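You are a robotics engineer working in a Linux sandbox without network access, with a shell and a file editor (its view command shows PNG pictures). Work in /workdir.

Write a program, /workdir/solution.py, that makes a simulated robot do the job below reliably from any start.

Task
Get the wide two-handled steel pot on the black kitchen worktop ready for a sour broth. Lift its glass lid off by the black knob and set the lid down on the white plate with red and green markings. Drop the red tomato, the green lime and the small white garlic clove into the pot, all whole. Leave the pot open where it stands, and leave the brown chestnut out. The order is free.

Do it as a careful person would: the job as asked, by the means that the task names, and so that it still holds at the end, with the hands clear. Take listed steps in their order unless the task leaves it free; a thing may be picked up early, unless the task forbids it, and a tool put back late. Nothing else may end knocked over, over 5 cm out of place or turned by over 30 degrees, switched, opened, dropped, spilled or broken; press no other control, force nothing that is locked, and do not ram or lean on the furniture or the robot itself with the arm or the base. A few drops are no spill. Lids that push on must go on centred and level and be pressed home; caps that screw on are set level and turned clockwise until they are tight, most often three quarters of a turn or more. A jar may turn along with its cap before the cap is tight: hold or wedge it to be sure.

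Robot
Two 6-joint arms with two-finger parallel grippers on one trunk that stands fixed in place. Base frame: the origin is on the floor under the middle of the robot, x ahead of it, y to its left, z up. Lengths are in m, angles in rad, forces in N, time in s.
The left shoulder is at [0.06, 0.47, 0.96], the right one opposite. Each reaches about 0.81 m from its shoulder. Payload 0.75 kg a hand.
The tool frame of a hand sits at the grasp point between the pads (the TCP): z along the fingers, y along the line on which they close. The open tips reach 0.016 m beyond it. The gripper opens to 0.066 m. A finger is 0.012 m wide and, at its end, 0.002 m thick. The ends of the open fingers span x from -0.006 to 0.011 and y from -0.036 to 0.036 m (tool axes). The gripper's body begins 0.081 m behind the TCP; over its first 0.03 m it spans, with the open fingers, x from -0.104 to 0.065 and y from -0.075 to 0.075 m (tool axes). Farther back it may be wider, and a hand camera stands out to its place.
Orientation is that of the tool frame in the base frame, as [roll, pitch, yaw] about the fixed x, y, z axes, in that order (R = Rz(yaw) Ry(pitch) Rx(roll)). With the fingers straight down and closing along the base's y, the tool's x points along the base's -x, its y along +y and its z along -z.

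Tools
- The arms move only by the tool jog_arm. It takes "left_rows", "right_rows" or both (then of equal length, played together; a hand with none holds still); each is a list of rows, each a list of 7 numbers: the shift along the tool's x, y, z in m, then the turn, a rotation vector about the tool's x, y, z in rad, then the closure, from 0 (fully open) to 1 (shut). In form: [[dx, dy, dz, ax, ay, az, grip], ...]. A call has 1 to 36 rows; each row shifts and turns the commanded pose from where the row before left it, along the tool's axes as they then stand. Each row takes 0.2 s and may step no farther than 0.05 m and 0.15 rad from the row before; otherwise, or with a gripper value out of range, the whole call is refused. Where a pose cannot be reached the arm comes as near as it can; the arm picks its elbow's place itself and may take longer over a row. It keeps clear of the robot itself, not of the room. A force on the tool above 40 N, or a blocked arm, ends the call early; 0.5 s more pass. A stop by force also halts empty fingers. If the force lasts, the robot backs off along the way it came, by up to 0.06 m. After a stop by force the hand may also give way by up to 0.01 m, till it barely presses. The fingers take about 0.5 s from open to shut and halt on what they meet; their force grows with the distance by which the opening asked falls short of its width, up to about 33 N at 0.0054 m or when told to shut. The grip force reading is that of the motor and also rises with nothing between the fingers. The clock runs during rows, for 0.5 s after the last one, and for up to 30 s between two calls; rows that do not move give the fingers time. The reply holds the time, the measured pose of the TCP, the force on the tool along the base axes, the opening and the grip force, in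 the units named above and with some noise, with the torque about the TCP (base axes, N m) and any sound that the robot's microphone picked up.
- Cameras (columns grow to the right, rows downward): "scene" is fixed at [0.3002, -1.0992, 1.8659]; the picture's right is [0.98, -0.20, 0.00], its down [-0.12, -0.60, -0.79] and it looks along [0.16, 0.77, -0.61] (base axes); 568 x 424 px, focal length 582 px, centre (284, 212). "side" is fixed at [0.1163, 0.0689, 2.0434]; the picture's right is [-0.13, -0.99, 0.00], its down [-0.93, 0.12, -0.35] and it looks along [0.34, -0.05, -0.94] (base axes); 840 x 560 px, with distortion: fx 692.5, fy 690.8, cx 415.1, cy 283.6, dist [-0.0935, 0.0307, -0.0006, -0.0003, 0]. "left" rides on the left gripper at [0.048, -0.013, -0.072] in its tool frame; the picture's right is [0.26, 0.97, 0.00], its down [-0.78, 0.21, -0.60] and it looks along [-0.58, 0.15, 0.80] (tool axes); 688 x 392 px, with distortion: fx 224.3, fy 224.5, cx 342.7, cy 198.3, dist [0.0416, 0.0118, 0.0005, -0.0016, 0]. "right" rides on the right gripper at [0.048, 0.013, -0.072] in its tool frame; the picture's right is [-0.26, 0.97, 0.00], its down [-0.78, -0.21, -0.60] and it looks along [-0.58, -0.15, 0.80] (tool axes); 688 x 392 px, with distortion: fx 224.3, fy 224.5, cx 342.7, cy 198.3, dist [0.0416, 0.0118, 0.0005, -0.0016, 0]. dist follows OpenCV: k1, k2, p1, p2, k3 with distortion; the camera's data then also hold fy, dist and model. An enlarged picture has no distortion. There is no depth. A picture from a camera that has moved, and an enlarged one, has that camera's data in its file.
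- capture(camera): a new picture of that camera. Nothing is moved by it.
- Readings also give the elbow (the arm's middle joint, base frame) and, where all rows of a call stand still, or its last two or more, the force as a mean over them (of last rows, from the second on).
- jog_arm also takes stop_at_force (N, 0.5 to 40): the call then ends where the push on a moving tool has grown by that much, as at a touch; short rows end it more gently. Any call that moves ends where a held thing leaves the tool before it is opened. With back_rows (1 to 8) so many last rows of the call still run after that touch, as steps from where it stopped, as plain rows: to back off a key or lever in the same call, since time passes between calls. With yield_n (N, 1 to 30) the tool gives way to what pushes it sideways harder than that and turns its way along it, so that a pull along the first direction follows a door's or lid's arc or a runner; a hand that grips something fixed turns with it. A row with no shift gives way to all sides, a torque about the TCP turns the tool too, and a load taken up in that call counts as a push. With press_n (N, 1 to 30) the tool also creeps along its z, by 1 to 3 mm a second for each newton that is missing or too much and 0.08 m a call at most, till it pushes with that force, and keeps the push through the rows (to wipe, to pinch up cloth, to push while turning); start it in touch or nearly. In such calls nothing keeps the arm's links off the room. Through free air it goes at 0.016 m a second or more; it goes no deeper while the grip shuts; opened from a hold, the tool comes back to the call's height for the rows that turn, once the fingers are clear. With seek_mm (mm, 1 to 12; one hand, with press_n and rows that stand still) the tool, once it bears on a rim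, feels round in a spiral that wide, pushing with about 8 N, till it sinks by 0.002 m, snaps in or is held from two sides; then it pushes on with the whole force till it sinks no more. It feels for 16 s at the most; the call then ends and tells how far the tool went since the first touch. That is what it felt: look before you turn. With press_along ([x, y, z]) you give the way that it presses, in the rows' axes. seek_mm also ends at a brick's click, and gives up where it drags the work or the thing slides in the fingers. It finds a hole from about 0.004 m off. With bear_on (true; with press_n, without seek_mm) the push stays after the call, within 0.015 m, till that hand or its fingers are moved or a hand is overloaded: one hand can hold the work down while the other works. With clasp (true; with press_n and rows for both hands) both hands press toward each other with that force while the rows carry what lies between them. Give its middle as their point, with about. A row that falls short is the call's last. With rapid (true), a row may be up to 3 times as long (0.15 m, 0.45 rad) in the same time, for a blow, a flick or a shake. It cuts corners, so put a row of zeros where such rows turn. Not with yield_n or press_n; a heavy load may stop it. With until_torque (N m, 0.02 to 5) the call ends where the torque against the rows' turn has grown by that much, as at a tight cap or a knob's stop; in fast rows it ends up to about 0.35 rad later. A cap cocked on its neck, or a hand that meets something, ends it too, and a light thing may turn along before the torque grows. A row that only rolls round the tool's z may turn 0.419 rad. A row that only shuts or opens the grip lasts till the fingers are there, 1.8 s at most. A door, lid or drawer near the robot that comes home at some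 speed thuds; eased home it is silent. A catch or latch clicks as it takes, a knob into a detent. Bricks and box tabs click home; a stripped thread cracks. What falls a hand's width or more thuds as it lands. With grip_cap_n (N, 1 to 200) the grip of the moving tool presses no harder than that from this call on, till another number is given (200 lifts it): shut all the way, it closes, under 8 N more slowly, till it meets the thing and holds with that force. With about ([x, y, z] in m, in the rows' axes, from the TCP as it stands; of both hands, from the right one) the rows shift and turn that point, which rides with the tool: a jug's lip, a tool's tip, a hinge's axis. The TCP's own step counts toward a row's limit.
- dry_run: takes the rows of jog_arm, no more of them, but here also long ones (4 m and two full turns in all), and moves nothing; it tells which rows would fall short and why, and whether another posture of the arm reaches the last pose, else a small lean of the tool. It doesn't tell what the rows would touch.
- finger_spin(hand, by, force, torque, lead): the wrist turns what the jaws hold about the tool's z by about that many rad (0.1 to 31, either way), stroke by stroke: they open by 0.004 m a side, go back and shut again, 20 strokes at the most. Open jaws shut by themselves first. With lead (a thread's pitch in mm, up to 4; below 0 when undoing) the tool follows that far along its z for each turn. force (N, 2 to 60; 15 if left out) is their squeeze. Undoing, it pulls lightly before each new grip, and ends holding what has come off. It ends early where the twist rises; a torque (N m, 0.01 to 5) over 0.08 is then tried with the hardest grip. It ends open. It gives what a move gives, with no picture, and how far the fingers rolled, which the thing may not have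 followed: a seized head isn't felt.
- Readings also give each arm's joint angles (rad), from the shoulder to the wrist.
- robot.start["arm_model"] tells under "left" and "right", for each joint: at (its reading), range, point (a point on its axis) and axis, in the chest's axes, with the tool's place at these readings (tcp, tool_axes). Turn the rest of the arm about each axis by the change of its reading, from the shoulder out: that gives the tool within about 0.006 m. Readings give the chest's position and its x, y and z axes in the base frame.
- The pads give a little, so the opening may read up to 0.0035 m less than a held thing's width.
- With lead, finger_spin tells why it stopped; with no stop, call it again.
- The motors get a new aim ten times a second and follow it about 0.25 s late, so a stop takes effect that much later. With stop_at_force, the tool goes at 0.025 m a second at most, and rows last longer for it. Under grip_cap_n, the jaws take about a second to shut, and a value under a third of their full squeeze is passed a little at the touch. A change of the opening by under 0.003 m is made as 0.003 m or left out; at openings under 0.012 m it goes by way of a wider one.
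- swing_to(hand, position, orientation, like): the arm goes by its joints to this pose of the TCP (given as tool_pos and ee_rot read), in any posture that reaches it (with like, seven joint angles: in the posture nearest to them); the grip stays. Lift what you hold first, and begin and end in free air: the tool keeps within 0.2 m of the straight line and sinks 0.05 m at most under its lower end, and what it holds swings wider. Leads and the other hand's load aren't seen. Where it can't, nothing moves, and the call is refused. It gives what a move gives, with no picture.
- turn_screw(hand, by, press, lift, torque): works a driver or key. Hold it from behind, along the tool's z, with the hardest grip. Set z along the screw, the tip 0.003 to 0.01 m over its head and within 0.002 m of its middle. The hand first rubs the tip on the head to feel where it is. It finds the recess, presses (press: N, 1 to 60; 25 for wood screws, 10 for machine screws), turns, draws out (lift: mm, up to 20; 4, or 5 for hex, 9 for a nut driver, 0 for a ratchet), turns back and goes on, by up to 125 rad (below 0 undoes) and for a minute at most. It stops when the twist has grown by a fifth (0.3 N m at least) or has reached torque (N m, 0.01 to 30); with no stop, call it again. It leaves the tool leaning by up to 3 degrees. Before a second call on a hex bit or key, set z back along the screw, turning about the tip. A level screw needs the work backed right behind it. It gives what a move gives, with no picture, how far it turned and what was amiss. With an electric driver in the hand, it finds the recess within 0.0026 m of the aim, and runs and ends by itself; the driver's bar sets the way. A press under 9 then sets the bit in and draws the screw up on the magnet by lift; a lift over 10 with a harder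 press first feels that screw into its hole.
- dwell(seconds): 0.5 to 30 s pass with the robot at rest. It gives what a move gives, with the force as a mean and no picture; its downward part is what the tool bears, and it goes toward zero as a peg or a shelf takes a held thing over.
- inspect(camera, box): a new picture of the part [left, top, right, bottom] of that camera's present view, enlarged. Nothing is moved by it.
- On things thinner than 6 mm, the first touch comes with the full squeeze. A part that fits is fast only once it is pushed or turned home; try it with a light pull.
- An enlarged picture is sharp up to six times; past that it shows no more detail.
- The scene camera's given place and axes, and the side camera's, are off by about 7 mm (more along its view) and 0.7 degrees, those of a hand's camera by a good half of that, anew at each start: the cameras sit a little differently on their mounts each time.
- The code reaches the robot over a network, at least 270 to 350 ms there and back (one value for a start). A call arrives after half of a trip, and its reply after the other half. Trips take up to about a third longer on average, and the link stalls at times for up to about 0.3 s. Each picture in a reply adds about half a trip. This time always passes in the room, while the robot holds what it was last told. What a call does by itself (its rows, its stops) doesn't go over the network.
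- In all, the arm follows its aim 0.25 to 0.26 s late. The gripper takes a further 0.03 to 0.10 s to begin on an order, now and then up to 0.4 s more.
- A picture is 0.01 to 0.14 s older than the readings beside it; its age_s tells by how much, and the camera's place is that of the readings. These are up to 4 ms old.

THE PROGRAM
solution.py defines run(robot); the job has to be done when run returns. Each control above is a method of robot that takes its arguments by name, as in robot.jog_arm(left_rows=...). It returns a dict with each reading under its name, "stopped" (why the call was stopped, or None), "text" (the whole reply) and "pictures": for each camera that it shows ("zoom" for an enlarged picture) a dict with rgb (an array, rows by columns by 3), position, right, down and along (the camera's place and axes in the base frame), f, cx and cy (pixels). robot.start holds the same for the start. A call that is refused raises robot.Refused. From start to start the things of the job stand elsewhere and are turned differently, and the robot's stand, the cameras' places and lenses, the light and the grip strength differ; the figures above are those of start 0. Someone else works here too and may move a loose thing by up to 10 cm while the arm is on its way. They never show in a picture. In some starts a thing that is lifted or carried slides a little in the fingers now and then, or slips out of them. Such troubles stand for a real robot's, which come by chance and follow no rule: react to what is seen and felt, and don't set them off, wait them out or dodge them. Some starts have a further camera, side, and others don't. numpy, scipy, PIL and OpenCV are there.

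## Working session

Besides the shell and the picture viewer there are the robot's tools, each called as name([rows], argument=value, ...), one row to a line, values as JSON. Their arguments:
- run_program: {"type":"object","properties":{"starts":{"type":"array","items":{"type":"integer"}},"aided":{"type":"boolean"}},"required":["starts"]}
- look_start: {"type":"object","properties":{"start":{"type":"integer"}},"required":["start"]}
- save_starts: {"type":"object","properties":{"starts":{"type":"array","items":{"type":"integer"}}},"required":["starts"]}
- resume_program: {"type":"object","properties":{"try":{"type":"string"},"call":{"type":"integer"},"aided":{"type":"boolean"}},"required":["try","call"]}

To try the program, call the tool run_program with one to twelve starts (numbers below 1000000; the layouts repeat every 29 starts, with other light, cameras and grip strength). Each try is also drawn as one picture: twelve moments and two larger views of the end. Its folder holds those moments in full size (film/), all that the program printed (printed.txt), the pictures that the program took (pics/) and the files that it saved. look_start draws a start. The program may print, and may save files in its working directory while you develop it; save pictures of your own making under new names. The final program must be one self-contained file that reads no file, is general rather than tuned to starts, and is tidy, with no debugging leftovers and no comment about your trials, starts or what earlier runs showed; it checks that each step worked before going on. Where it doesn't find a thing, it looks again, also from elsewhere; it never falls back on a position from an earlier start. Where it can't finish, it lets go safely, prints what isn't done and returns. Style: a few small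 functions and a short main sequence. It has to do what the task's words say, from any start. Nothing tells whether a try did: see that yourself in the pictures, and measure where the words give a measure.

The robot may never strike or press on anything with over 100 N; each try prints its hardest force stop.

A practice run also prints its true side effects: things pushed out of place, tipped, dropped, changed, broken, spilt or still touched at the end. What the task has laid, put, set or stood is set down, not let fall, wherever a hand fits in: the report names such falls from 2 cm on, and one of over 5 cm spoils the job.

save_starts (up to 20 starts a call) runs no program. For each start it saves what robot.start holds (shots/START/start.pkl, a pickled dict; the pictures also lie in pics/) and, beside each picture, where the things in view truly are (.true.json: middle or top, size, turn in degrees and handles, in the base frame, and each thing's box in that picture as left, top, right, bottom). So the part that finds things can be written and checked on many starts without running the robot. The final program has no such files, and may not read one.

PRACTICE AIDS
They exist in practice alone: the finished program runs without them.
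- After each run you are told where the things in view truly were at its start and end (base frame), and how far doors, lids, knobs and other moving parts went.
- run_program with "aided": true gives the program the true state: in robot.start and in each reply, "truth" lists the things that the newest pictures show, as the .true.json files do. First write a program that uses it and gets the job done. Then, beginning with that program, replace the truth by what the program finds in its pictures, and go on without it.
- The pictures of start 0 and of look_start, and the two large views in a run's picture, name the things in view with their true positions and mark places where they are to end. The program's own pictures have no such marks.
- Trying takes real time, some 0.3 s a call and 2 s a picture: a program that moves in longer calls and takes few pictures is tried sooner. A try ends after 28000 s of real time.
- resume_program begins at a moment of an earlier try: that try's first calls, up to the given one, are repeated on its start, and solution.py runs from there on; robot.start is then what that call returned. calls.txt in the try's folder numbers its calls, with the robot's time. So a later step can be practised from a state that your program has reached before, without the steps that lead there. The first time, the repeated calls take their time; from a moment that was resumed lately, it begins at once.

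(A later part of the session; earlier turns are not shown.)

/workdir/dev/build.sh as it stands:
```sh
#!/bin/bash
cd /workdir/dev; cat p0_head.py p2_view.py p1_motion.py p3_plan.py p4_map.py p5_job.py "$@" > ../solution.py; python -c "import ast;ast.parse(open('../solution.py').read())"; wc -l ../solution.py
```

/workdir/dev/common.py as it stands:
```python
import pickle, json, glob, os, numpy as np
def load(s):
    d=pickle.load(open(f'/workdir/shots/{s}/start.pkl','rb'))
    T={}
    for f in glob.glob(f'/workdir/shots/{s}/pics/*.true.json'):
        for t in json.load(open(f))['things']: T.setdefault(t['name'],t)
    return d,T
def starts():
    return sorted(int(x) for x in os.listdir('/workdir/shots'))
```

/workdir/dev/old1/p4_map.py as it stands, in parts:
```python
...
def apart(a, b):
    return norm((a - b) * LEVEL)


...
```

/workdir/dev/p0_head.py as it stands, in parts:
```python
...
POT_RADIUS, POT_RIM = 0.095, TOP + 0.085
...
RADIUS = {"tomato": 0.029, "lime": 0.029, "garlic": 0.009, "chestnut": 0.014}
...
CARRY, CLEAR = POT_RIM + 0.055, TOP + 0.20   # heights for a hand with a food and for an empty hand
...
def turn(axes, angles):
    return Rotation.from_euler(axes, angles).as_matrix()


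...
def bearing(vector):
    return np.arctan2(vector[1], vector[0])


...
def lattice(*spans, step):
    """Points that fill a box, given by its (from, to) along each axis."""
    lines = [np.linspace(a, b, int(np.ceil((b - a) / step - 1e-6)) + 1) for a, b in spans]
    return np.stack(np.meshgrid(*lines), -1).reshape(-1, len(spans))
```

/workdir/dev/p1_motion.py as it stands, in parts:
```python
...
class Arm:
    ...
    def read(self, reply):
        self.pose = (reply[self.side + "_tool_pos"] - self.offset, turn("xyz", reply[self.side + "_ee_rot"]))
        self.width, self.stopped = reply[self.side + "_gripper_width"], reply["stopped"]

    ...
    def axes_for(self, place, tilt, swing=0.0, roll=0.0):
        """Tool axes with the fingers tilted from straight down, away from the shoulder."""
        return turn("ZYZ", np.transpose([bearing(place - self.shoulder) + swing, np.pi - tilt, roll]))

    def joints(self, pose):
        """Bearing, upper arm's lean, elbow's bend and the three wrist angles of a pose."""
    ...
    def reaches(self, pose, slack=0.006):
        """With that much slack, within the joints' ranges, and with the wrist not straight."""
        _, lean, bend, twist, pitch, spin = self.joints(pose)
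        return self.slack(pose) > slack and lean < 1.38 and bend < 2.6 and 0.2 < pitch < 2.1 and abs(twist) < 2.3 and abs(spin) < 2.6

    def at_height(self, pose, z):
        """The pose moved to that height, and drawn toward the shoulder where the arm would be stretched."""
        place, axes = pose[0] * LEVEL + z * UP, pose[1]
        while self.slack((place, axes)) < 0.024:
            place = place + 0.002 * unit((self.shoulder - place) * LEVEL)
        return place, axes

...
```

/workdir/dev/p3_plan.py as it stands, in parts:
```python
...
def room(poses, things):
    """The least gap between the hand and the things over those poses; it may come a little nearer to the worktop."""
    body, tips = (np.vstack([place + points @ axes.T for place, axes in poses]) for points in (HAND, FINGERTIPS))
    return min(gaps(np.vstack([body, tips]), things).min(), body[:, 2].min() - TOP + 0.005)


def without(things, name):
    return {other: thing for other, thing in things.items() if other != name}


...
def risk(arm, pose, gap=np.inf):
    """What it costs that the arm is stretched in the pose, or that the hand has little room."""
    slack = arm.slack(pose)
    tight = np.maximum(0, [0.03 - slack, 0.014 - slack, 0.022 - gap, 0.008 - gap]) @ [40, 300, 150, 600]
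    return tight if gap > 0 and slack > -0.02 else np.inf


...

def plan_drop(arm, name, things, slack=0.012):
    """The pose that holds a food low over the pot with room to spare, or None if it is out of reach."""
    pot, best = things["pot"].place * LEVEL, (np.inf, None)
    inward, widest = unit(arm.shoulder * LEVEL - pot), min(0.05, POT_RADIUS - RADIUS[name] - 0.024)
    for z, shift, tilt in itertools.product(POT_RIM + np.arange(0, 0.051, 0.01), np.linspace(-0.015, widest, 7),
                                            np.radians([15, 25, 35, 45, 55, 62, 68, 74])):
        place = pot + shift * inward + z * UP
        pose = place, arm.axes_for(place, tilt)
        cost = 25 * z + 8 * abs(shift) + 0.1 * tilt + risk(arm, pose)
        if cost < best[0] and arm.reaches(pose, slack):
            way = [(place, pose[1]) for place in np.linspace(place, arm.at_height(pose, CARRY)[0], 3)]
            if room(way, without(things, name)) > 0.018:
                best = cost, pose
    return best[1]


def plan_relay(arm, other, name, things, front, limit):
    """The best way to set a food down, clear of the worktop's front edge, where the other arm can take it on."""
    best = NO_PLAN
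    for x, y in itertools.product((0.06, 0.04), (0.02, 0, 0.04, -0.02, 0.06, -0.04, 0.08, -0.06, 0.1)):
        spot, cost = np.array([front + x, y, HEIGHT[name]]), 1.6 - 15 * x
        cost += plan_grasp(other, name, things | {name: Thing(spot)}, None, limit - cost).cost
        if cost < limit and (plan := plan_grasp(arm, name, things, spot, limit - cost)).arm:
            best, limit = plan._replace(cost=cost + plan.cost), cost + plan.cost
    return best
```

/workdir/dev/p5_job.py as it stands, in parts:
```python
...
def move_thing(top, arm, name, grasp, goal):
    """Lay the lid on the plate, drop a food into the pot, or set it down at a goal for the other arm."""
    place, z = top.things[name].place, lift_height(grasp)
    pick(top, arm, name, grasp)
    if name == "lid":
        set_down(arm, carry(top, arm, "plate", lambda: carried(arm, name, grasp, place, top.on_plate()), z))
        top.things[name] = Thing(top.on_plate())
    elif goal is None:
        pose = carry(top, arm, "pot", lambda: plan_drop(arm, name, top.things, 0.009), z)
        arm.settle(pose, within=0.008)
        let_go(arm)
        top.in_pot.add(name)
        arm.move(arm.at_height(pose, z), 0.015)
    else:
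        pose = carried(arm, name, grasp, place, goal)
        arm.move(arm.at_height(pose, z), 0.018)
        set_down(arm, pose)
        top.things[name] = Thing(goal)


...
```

```bash
cd /workdir/runs; for s in 39 45 30; do echo "== $s"; grep -n -E "STEP|LOOK|offset|see (garlic|tomato)|GRIP" 014_start$s/notes.txt | cut -c1-170 | awk '/STEP/{n++} n>=2' | head -70 | grep -v "see tomato NONE" | tail -38; done
```

```text
== 39
65:[40]    offset [4.5, 0.6, 6.2]
67:[42] GRIP left 1.0 w 0.0425 [0.516, 0.105, 0.943]
72:[48] GRIP left 0.0 w 0.0655 [0.551, -0.115, 1.033]
79:[53]   see tomato ([0.586, 0.007, 0.943], 0.65, [-6.3, -3.5, 0.0]) 
81:[53]   see garlic ([0.592, 0.386, 0.927], 0.7, [-8.3, -0.2, 0.0]) 
83:[53] STEP left tomato goal None tilt 50 bend 0.70 room 0.023 front 0.476 cpu 0.3
88:[57]   see tomato ([0.584, 0.006, 0.943], 0.61, [-8.3, -3.6, 0.0]) 
89:[57]   see garlic ([0.591, 0.386, 0.927], 0.71, [-8.8, -0.2, 0.0]) 
92:[58] LOOK tomato [0.59, 0.014, 0.95] score 0.58 range 0.191 from guess [4.4, 7.5, 7.3] ('from truth', [-1.9, 4.0, 7.3])
93:[58]    offset [8.9, 8.1, 13.5]
95:[60] LOOK tomato [0.586, 0.004, 0.941] score 0.57 range 0.140 from guess [0.3, -2.9, -2.2] ('from truth', [-6.0, -6.4, -2.2])
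96:[60]    offset [9.2, 5.1, 11.3]
98:[62] LOOK tomato [0.584, 0.008, 0.943] score 0.52 range 0.109 from guess [-1.6, 1.2, 0.2] ('from truth', [-8.0, -2.3, 0.2])
99:[62]    offset [7.6, 6.3, 11.6]
101:[64] GRIP left 1.0 w 0.0522 [0.587, 0.004, 0.946]
106:[70] GRIP left 0.0 w 0.0659 [0.551, -0.117, 1.036]
113:[75]   see tomato ([0.544, -0.178, 0.943], 0.34, [-5.6, -16.0, -8.0]) in pot
115:[75]   see garlic ([0.592, 0.385, 0.927], 0.7, [-8.3, -0.7, 0.0]) 
117:[75] STEP left garlic goal None tilt 32 bend 1.40 room 0.035 front 0.476 cpu 0.1
122:[79]   see garlic ([0.59, 0.382, 0.927], 0.57, [-9.8, -4.1, 0.0]) 
125:[80] LOOK clove [0.592, 0.376, 0.926] score 0.71 range 0.210 from guess [0.8, -8.9, -1.0] ('from truth', [-7.5, -9.5, -1.0])
126:[80]    offset [8.4, -2.5, 10.6]
128:[82] LOOK clove [0.614, 0.367, 0.934] score 0.15 range 0.164 from guess [22.5, -18.8, 6.9] ('from truth', [76.2, -34.4, 6.9])
129:[82]    offset [0.0, 0.0, 0.0]
135:[86]   see tomato ([0.544, -0.178, 0.943], 0.34, [-5.6, -16.0, -8.0]) in pot
137:[86]   see garlic ([0.527, 0.4, 0.927], 0.7, [-9.4, -0.8, 0.0]) 
139:[86] STEP left garlic goal None tilt 32 bend 1.74 room 0.035 front 0.476 cpu 0.1
146:[90]   see garlic ([0.527, 0.396, 0.927], 0.52, [-9.4, -4.8, 0.0]) 
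147:[91] LOOK clove [0.533, 0.399, 0.939] score 0.69 range 0.202 from guess [5.9, -1.2, 11.7] ('from truth', [-3.5, -2.0, 11.7])
148:[91]    offset [5.9, -1.2, 11.7]
150:[93] LOOK clove [0.53, 0.4, 0.922] score 0.68 range 0.155 from guess [3.6, 0.3, -5.0] ('from truth', [-5.8, -0.6, -5.0])
151:[93]    offset [9.6, -0.9, 6.6]
153:[95] LOOK clove [0.527, 0.401, 0.926] score 0.66 range 0.127 from guess [0.3, 1.3, -1.4] ('from truth', [-9.2, 0.5, -1.4])
154:[95]    offset [9.8, 0.4, 5.2]
156:[97] GRIP left 1.0 w 0.0163 [0.524, 0.401, 0.94]
162:[103] GRIP left 0.0 w 0.0659 [0.547, -0.108, 1.037]
169:[108]   see tomato ([0.544, -0.178, 0.943], 0.34, [-5.6, -16.0, -8.0]) in pot
171:[108]   see garlic NONE in pot
== 45
62:[38]    offset [-6.3, -2.5, -0.7]
64:[40] LOOK tomato [0.555, 0.171, 0.945] score 0.49 range 0.120 from guess [0.2, 0.8, 1.6] ('from truth', [6.1, 4.8, 1.6])
65:[40]    offset [-6.1, -1.7, 0.9]
67:[42] GRIP left 1.0 w 0.0512 [0.559, 0.169, 0.946]
72:[48] GRIP left 0.0 w 0.0659 [0.566, 0.001, 1.012]
79:[53]   see tomato ([0.63, -0.022, 0.943], 0.39, [0.5, 6.8, -6.0]) in pot
81:[53]   see garlic ([0.649, 0.363, 0.927], 0.73, [4.9, 2.7, 0.0]) 
83:[53] STEP left lime goal None tilt 32 bend 1.25 room 0.037 front 0.490 cpu 0.4
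89:[57]   see garlic ([0.649, 0.363, 0.927], 0.73, [4.9, 2.7, 0.0]) 
92:[58] LOOK lime [0.564, 0.322, 0.95] score 0.68 range 0.192 from guess [-0.7, -3.4, 7.0] ('from truth', [3.8, 0.3, 7.0])
93:[58]    offset [-6.7, -5.1, 7.9]
95:[60] LOOK lime [0.566, 0.327, 0.94] score 0.62 range 0.144 from guess [1.1, 1.1, -3.2] ('from truth', [5.6, 4.8, -3.2])
96:[60]    offset [-5.6, -4.0, 4.7]
98:[62] LOOK lime [0.567, 0.324, 0.937] score 0.53 range 0.123 from guess [2.9, -2.1, -6.1] ('from truth', [7.4, 1.6, -6.1])
99:[62]    offset [-2.7, -6.1, -1.4]
101:[64] GRIP left 1.0 w 0.0410 [0.564, 0.319, 0.943]
106:[70] GRIP left 0.0 w 0.0659 [0.573, -0.007, 1.021]
115:[75]   see garlic ([0.649, 0.363, 0.927], 0.73, [4.9, 2.7, 0.0]) 
117:[75] STEP left garlic goal None tilt 32 bend 1.15 room 0.035 front 0.490 cpu 0.2
122:[79]   see garlic ([0.649, 0.363, 0.927], 0.73, [4.9, 2.7, 0.0]) 
125:[80] LOOK clove [0.645, 0.365, 0.929] score 0.71 range 0.208 from guess [-4.1, 2.2, 2.0] ('from truth', [0.8, 4.8, 2.0])
126:[80]    offset [-6.8, -3.9, 0.7]
128:[82] LOOK clove [0.65, 0.365, 0.926] score 0.68 range 0.159 from guess [0.9, 1.9, -1.4] ('from truth', [5.8, 4.6, -1.4])
129:[82]    offset [-5.8, -2.0, -0.7]
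131:[84] LOOK clove [0.661, 0.369, 0.904] score 0.14 range 0.156 from guess [12.0, 6.0, -23.3] ('from truth', [101.9, 60.6, -24.3])
132:[84]    offset [0.0, 0.0, 0.0]
140:[88]   see garlic ([0.566, 0.313, 0.927], 0.72, [5.4, 3.3, 0.0]) 
142:[88] STEP left garlic goal None tilt 32 bend 1.49 room 0.035 front 0.490 cpu 0.2
149:[92]   see garlic ([0.566, 0.313, 0.927], 0.72, [5.4, 3.3, 0.0]) 
150:[93] LOOK clove [0.56, 0.308, 0.928] score 0.71 range 0.209 from guess [-6.8, -5.0, 0.6] ('from truth', [-1.4, -1.6, 0.6])
151:[93]    offset [-6.8, -5.0, 0.6]
153:[95] LOOK clove [0.568, 0.316, 0.926] score 0.68 range 0.159 from guess [1.5, 2.3, -1.1] ('from truth', [6.9, 5.6, -1.1])
154:[95]    offset [-5.3, -2.7, -0.5]
156:[97] LOOK clove [0.568, 0.314, 0.927] score 0.65 range 0.133 from guess [1.1, 0.8, -0.4] ('from truth', [6.5, 4.2, -0.4])
157:[97]    offset [-4.2, -1.9, -0.9]
159:[99] GRIP left 1.0 w 0.0163 [0.565, 0.315, 0.94]
164:[105] GRIP left 0.0 w 0.0659 [0.578, -0.01, 1.021]
173:[110]   see garlic NONE in pot
== 30
62:[39] LOOK tomato [0.572, 0.068, 0.976] score 0.04 range 0.100 from guess [-15.2, 18.8, 32.7] ('from truth', [-79.4, -56.3, 32.7])
63:[39]    offset [0.0, 0.0, 0.0]
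69:[43]   see tomato ([0.65, 0.119, 0.943], 0.65, [-0.7, -5.1, 0.0]) 
71:[43]   see garlic ([0.708, 0.336, 0.927], 0.72, [6.5, -4.0, 0.0]) 
73:[43] STEP left tomato goal None tilt 45 bend 0.76 room 0.024 front 0.484 cpu 0.4
79:[47]   see garlic ([0.708, 0.336, 0.927], 0.72, [6.5, -4.0, 0.0]) 
82:[47]   see tomato ([0.65, 0.119, 0.943], 0.64, [-1.1, -5.1, 0.0]) 
83:[48] LOOK tomato [0.649, 0.129, 0.942] score 0.53 range 0.191 from guess [-1.6, 9.8, -0.7] ('from truth', [-2.3, 4.7, -0.7])
84:[48]    offset [-1.6, 9.8, -0.7]
86:[50] LOOK tomato [0.653, 0.119, 0.943] score 0.51 range 0.138 from guess [2.3, 0.2, 0.5] ('from truth', [1.6, -4.9, 0.5])
87:[50]    offset [0.7, 9.9, -0.2]
89:[52] LOOK tomato [0.651, 0.119, 0.944] score 0.44 range 0.114 from guess [0.5, 0.2, 0.9] ('from truth', [-0.1, -4.9, 0.9])
90:[52]    offset [1.2, 10.2, 0.7]
92:[54] GRIP left 1.0 w 0.0518 [0.653, 0.118, 0.946]
99:[62] GRIP left 0.0 w 0.0658 [0.569, -0.102, 1.036]
108:[67]   see garlic ([0.708, 0.336, 0.927], 0.71, [6.5, -4.0, 0.0]) 
110:[67] STEP left lime goal None tilt 32 bend 0.67 room 0.037 front 0.484 cpu 0.2
116:[71]   see garlic ([0.708, 0.336, 0.927], 0.71, [6.5, -4.0, 0.0]) 
119:[72] LOOK lime [0.646, 0.244, 0.937] score 0.62 range 0.190 from guess [-7.5, -6.7, -6.0] ('from truth', [-5.1, -9.1, -6.0])
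120:[72]    offset [-6.2, 3.5, -5.4]
122:[74] LOOK lime [0.655, 0.253, 0.944] score 0.57 range 0.132 from guess [1.9, 2.1, 0.7] ('from truth', [4.2, -0.3, 0.7])
123:[74]    offset [-4.4, 5.6, -4.6]
125:[76] LOOK lime [0.653, 0.25, 0.944] score 0.54 range 0.108 from guess [0.0, -0.5, 1.4] ('from truth', [2.3, -2.9, 1.4])
126:[76]    offset [-4.3, 5.0, -3.3]
128:[78] GRIP left 1.0 w 0.0419 [0.661, 0.253, 0.941]
133:[84] GRIP left 0.0 w 0.0659 [0.571, -0.101, 1.035]
142:[89]   see garlic ([0.708, 0.336, 0.927], 0.71, [6.0, -4.0, 0.0]) 
144:[89] STEP left garlic goal None tilt 32 bend 0.74 room 0.035 front 0.484 cpu 0.1
149:[93]   see garlic ([0.702, 0.334, 0.927], 0.63, [-0.5, -6.0, 0.0]) 
152:[94] LOOK clove [0.702, 0.335, 0.93] score 0.74 range 0.202 from guess [-5.5, -0.7, 2.6] ('from truth', [0.5, -4.7, 2.6])
153:[94]    offset [-9.8, 4.3, -0.6]
155:[96] LOOK clove [0.71, 0.337, 0.927] score 0.71 range 0.152 from guess [1.9, 1.3, -0.4] ('from truth', [7.9, -2.6, -0.4])
156:[96]    offset [-7.9, 5.6, -1.0]
158:[98] LOOK clove [0.709, 0.337, 0.927] score 0.66 range 0.125 from guess [1.3, 0.9, -0.1] ('from truth', [7.2, -3.1, -0.1])
159:[98]    offset [-6.7, 6.6, -1.1]
161:[100] GRIP left 1.0 w 0.0163 [0.706, 0.337, 0.94]
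166:[106] GRIP left 0.0 w 0.0656 [0.572, -0.1, 1.025]
175:[111]   see garlic NONE in pot
```

```bash
cd /workdir/dev; cp -r p*.py old1/; cat t_plan.py | head -60; grep -n "in_pot" p*.py
```

```text
from common import *
import time,sys
exec(''.join(open(f).read() for f in ('p0_head.py','p2_view.py','p1_motion.py','p3_plan.py','p4_map.py','p5_job.py')))
class Rb: pass
def things_of(T):
    th={}
    for n,k in dict(tomato='tomato',lime='lime',garlic='garlic clove',pot='steel pot',plate='breakfast plate').items():
        th[n]=Thing(np.array([*T[k]['centre'][:2],HEIGHT[n]]),turn('z',np.radians(T[k]['yaw'])))
    th['lid']=Thing(th['pot'].place*LEVEL+KNOB_ON_POT*UP)
    return th
def desc(a,n,p,th): return '%s%s%s t%.0f g%.0f b%.2f '%(n[0],a.side[0].upper(),(' o%.0f'%np.degrees(np.arcsin(abs(p[1][:,1]@th[n].axes[:,0]))) if n=='lime' else '')+(' s%.0f'%(1000*norm(p[0]+p[1]@PADS-th[n].place)) if n in ('lime','tomato') else ''),np.degrees(np.arccos(-p[1][2,2])),1000*room_at(a,n,p,th),a.joints(p)[2])
def play(d,th,front,err=0,rs=None):
    r=Rb(); r.start=d; t0=time.time(); A=[Arm(r,x) for x in ('left','right')]
    if err:
        common=rs.normal(0,err,3)*LEVEL
        for a in A: a.allow_for(common+rs.normal(0,0.006,3))
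    top=Worktop(r,A); top.things=th; top.front=front; line=''; tries=Counter()
    for k in range(9):
        p=choose(top,tries); tries.update([p.name,(p.name,p.arm)])
        if p.arm is None:
            if [n for n in FOODS if n in th]: line+='| STUCK %s'%[n for n in FOODS if n in th]
            break
        a,n=p.arm,p.name; line+='| '+desc(a,n,p.grasp,th)
        if p.goal is not None:
            q=carried(a,n,p.grasp,th[n].place,p.goal)
            if n!='lid': line+='RELAY %s g%.0f b%.2f'%(p.goal[:2].round(2),1000*room_at(a,n,q,th),a.joints(q)[2])
            th[n]=Thing(p.goal,q[1]@p.grasp[1].T@th[n].axes)
        else: dp=plan_drop(a,n,th); line+='z%.0f b%.2f'%(1000*(dp[0][2]-POT_RIM),a.joints(dp)[2]); del th[n]
    return line+' %.1fs'%(time.time()-t0)
def simulate(s,err=0,rs=None):
    d,T=load(s); return '%2d '%s+play(d,things_of(T),0.53 if s%29 in (24,26) else 0.48,err,rs)
if __name__=='__main__':
  rs=np.random.RandomState(1)
  for s in eval(sys.argv[1]): print(simulate(s,float(sys.argv[2]) if len(sys.argv)>2 else 0,rs),flush=True)
p4_map.py:17:        self.things, self.in_pot, self.doubts, self.front = {}, set(), [], None
p4_map.py:32:        doubts += name in self.in_pot and self.distance("pot", place) > POT_RADIUS
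p4_map.py:56:            self.in_pot.add(name)
p4_map.py:68:        return name not in self.things and name not in self.in_pot
p5_job.py:84:        top.in_pot.add(name)
p5_job.py:100:            top.in_pot.add(arm.holds)
p5_job.py:154:        if name in top.things or name not in top.in_pot:
```

View /workdir/runs/014_start30/film.png

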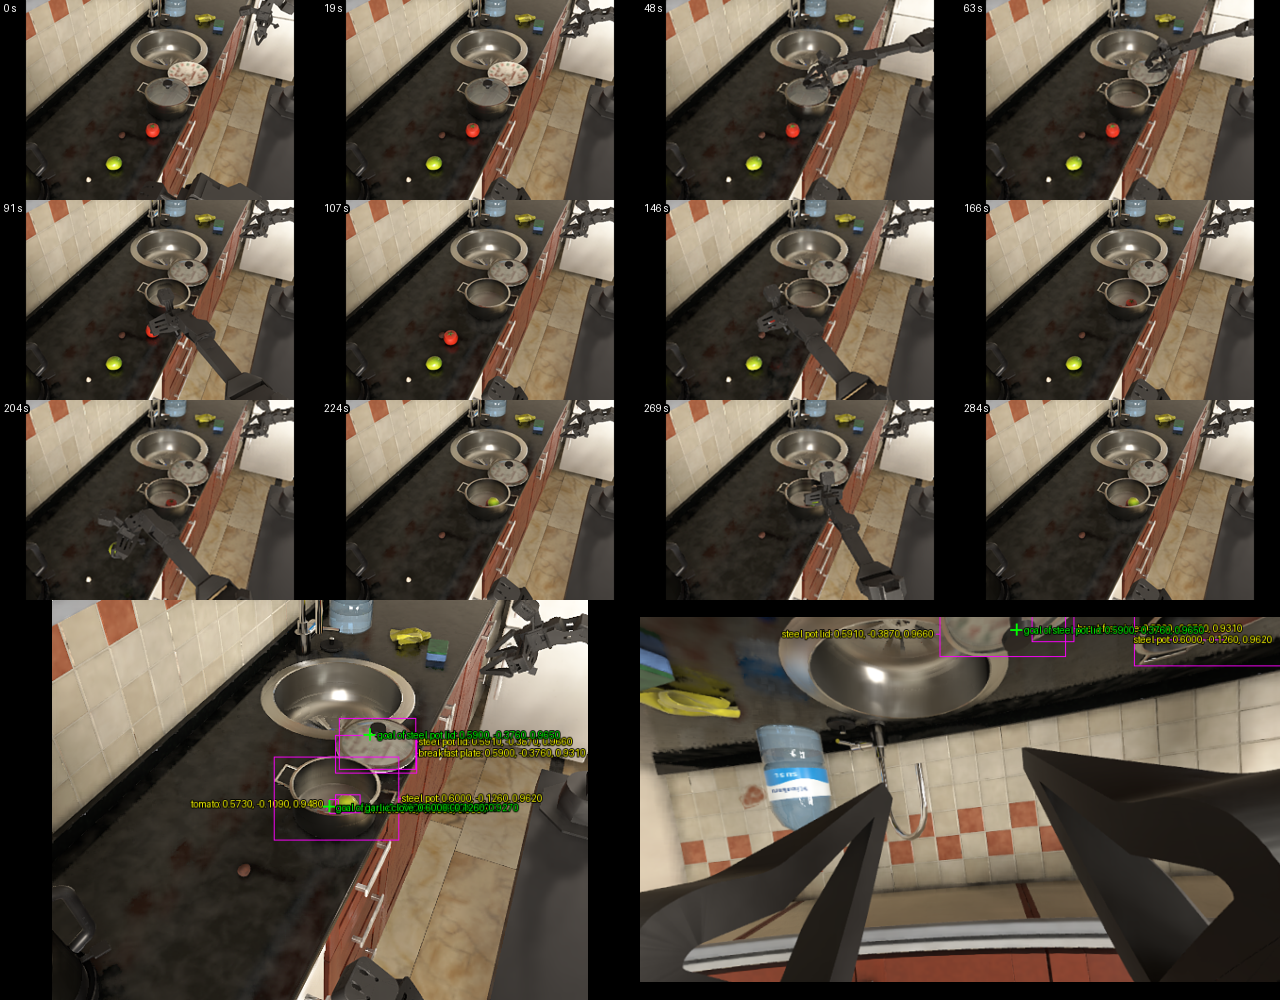

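```bash
cd /workdir/dev; python - <<'E'
import re
s=open('p3_plan.py').read()
a=s.index('def plan_drop'); b=s.index('def plan_relay')
s=s[:a]+'''def plan_drop(arm, name, things, taken=(), slack=0.012):
    """The pose that holds a food low over the pot, beside the places taken in it; None if it is out of reach."""
    pot, best = things["pot"].place, (np.inf, None)
    widest = min(0.05, POT_RADIUS - RADIUS[name] - 0.024)
    shifts = lattice((-0.02, widest), (-0.03, 0.03), (0, 0.05), step=0.011) @ turn("z", bearing(arm.shoulder - pot)).T
    for place, tilt in itertools.product(pot + shifts, np.radians([15, 25, 35, 45, 55, 62, 68, 74])):
        crowding = sum(max(0, 0.04 - apart(place, other)) for other in taken)
        cost = 25 * place[2] + 8 * apart(place, pot) + 30 * crowding + 0.1 * tilt
        if cost < best[0] and apart(place, pot) < widest + 0.001:
            pose = place, arm.axes_for(place, tilt)
            if cost + risk(arm, pose) < best[0] and arm.reaches(pose, slack):
                way = [(place, pose[1]) for place in np.linspace(place, arm.at_height(pose, CARRY)[0], 3)]
                if room(way, without(things, name)) > 0.018:
                    best = cost + risk(arm, pose), pose
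    return best[1]


'''+s[b:]
open('p3_plan.py','w').write(s)
s=open('p4_map.py').read()
s=s.replace("self.doubts, self.front = {}, set(), [], None","self.doubts, self.front = {}, {}, [], None")
s=s.replace("self.in_pot.add(name)","self.in_pot[name] = thing.place")
open('p4_map.py','w').write(s)
s=open('p5_job.py').read()
s=s.replace("top.in_pot.add(name)","top.in_pot[name] = pose[0]").replace("top.in_pot.add(arm.holds)","top.in_pot[arm.holds] = arm.pose[0]")
s=s.replace("plan_drop(arm, name, top.things, 0.009)","plan_drop(arm, name, top.things, top.in_pot.values(), 0.009)")
open('p5_job.py','w').write(s)
s=open('t_plan.py').read()
s=s.replace("dp=plan_drop(a,n,th); line+='z%.0f b%.2f'%(1000*(dp[0][2]-POT_RIM),a.joints(dp)[2]); del th[n]","dp=plan_drop(a,n,th,top.in_pot.values(),0.009); top.in_pot[n]=dp[0]; line+='DROP%s b%.2f'%((1000*(dp[0]-th['pot'].place)).round().astype(int).tolist(),a.joints(dp)[2]); del th[n]")
open('t_plan.py','w').write(s)
E
export OMP_NUM_THREADS=1 OPENBLAS_NUM_THREADS=1; python t_plan.py "range(29)" | sed -E 's/ (o|s|t|g)-?[0-9]+//g'
```

```text
 0 | lR b1.25 | tL b0.64 DROP[-27, 32, 30] b0.44| lL b0.98 DROP[-27, 32, 30] b0.44| gL b1.85 DROP[-3, 50, 30] b0.40 2.8s
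 1 | lR b1.12 | tL b0.73 DROP[-28, 31, 30] b0.53| lL b0.74 DROP[-28, 31, 30] b0.53| gL b0.74 DROP[-49, 10, 30] b0.49 2.8s
 2 | lR b1.08 | tL b0.60 DROP[-22, 23, 30] b0.67| lL b1.36 DROP[-7, 37, 30] b0.67| gL b1.60 DROP[-42, 1, 30] b0.65 4.6s
 3 | lR b1.34 | tR b0.60 DROP[-1, 0, 0] b0.78| lL b0.97 RELAY [0.54 0.02] b0.63| lR b0.72 DROP[-37, -20, 0] b0.80| gL b1.52 RELAY [0.54 0.02] b0.72| gR b0.65 DROP[-6, 31, 0] b0.68 11.3s
 4 | lR b0.91 | tR b0.80 DROP[-19, -9, 0] b0.62| lL b0.66 RELAY [0.54 0.  ] b0.72| lR b0.69 DROP[18, 9, 10] b0.51| gL b0.95 RELAY [0.54 0.02] b0.71| gR b0.69 DROP[-13, 27, 20] b0.68 14.0s
 5 | lR b0.94 | tL b1.12 DROP[-29, 30, 30] b0.58| lL b0.65 DROP[-8, 37, 40] b0.56| gL b1.33 DROP[-49, 7, 50] b0.62 3.5s
 6 | lR b1.25 | tL b0.79 DROP[-27, 32, 30] b0.44| lL b1.39 DROP[-27, 32, 30] b0.44| gL b1.80 DROP[-3, 50, 30] b0.40 2.7s
 7 | lR b0.88 | tL b1.20 DROP[-30, 30, 50] b0.65| gL b1.26 DROP[-7, 49, 50] b0.62| lL b0.68 DROP[-37, 8, 50] b0.53 4.6s
 8 | lR b0.70 | tL b0.72 RELAY [0.54 0.06] b0.65| tR b0.64 DROP[-18, -11, 10] b0.66| gL b1.03 RELAY [0.54 0.04] b0.83| gR b0.71 DROP[-41, 10, 20] b0.70| lL b1.08 RELAY [0.54 0.02] b0.62| lR b0.62 DROP[-2, -37, 20] b0.89 27.9s
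 9 | lR b0.96 | tL b0.72 DROP[-29, 30, 30] b0.64| gL b1.76 DROP[-6, 50, 30] b0.61| lL b0.90 DROP[-36, 9, 40] b0.62 3.7s
10 | lR b1.23 | lL b1.17 DROP[-27, 32, 30] b0.51| tL b0.66 DROP[-27, 32, 30] b0.51| gL b1.41 DROP[-3, 50, 30] b0.48 3.2s
11 | lR b1.33 | tR b0.65 DROP[-1, 0, 0] b0.76| lL b0.66 RELAY [ 0.54 -0.04] b0.62| lR b0.66 DROP[-39, -16, 0] b0.79| gL b1.58 RELAY [0.54 0.02] b0.71| gR b0.69 DROP[-2, 32, 0] b0.66 13.2s
12 | lR b1.28 | tL b0.91 RELAY [0.54 0.06] b0.87| tR b0.63 DROP[-1, 0, 0] b0.68| gL b1.18 DROP[-32, 38, 30] b0.42| lL b0.64 RELAY [0.54 0.04] b0.75| lR b0.67 DROP[-36, -21, 0] b0.71 18.8s
13 | lR b0.72 | tL b0.75 DROP[-31, 29, 40] b0.63| lL b1.12 DROP[-37, 7, 40] b0.51| gL b1.36 DROP[-8, 49, 40] b0.60 3.1s
14 | lR b1.05 | tR b0.75 DROP[-1, 0, 0] b0.63| lL b0.83 RELAY [0.54 0.  ] b0.72| lR b0.65 DROP[-28, -15, 0] b0.89| gL b1.51 RELAY [0.54 0.02] b0.72| gR b0.69 DROP[-23, 22, 10] b0.68 14.1s
15 | lR b0.66 | tR b0.67 DROP[-18, -11, 10] b0.62| lL b0.70 RELAY [0.52 0.02] b0.76| lR b0.69 DROP[-34, 15, 20] b0.86| gL b1.77 RELAY [0.54 0.06] b0.93| gR b0.66 DROP[-10, -41, 20] b0.67 21.3s
16 | lR b0.82 | tL b1.22 DROP[-15, 15, 20] b0.71| lL b1.24 DROP[5, 36, 20] b0.71| gL b1.16 DROP[-35, -8, 20] b0.69 5.6s
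17 | lR b0.65 | tL b0.69 RELAY [0.54 0.06] b0.65| tR b0.64 DROP[-19, -10, 10] b0.61| gL b1.29 RELAY [0.54 0.02] b0.71| gR b0.66 DROP[-40, 13, 20] b0.66| lL b1.05 RELAY [0.54 0.02] b0.62| lR b0.73 DROP[-5, -36, 20] b0.85 30.5s
18 | lR b0.43 | tL b1.45 DROP[-9, 7, 10] b0.66| lL b1.11 DROP[-33, 26, 10] b0.61| gL b1.36 DROP[26, 17, 30] b0.69 4.0s
19 | lR b0.55 | tL b1.21 DROP[-16, 14, 10] b0.63| lL b1.20 DROP[3, 37, 20] b0.86| gL b1.22 DROP[-42, -4, 20] b0.67 4.4s
20 | lR b1.21 | tL b0.63 DROP[-28, 32, 30] b0.57| lL b0.63 DROP[-28, 32, 30] b0.57| gL b1.63 DROP[-49, 11, 30] b0.54 2.6s
21 | lR b1.23 | tL b0.57 DROP[-27, 32, 30] b0.53| lL b0.70 DROP[-27, 32, 30] b0.53| gL b1.39 DROP[-49, 11, 30] b0.50 2.7s
22 | lR b1.41 | lR b0.74 DROP[-1, 0, 0] b0.88| gL b1.24 RELAY [0.54 0.02] b0.71| gR b0.69 DROP[-40, -9, 0] b0.89| tL b0.30 RELAY [ 0.54 -0.06] b0.92| tR b0.84 DROP[3, -32, 0] b0.65 38.2s
23 | lR b1.01 | lL b0.96 DROP[-22, 23, 20] b0.69| tL b0.60 DROP[7, 36, 30] b0.55| gL b1.67 DROP[-42, 1, 30] b0.64 4.7s
24 | lR b0.80 | tL b0.51 RELAY [0.57 0.02] b0.82| tR b0.67 DROP[-10, -5, 10] b0.69| lL b0.87 RELAY [0.57 0.02] b0.63| lR b0.69 DROP[-36, -21, 10] b0.64| gL b1.11 RELAY [0.57 0.04] b0.62| gR b0.60 DROP[-24, 21, 20] b0.63 36.2s
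25 | lR b0.48 | tL b0.71 DROP[-25, 20, 0] b0.64| lL b1.05 DROP[4, 22, 10] b0.73| gL b1.26 DROP[-27, -17, 20] b0.69 3.5s
26 | lR b0.67 | tL b0.55 RELAY [0.57 0.02] b1.05| tR b0.70 DROP[-28, -14, 10] b0.68| lL b0.79 RELAY [0.57 0.02] b0.64| lR b0.69 DROP[-33, 17, 20] b0.82| gL b1.30 RELAY [0.57 0.02] b0.74| gR b0.67 DROP[-4, -36, 20] b0.81 17.2s
27 | lR b0.95 | tL b1.31 DROP[-22, 22, 20] b0.79| lL b0.94 DROP[6, 36, 30] b0.67| gL b1.45 DROP[-42, 0, 20] b0.60 2.2s
28 | lR b0.60 | tL b0.99 DROP[-32, 28, 30] b0.67| lL b1.30 DROP[-11, 36, 30] b0.55| gL b1.43 DROP[-43, 11, 30] b0.64 1.8s
```

```bash
cd /workdir/dev; ./build.sh rec.py
```

```text
802 ../solution.py
```

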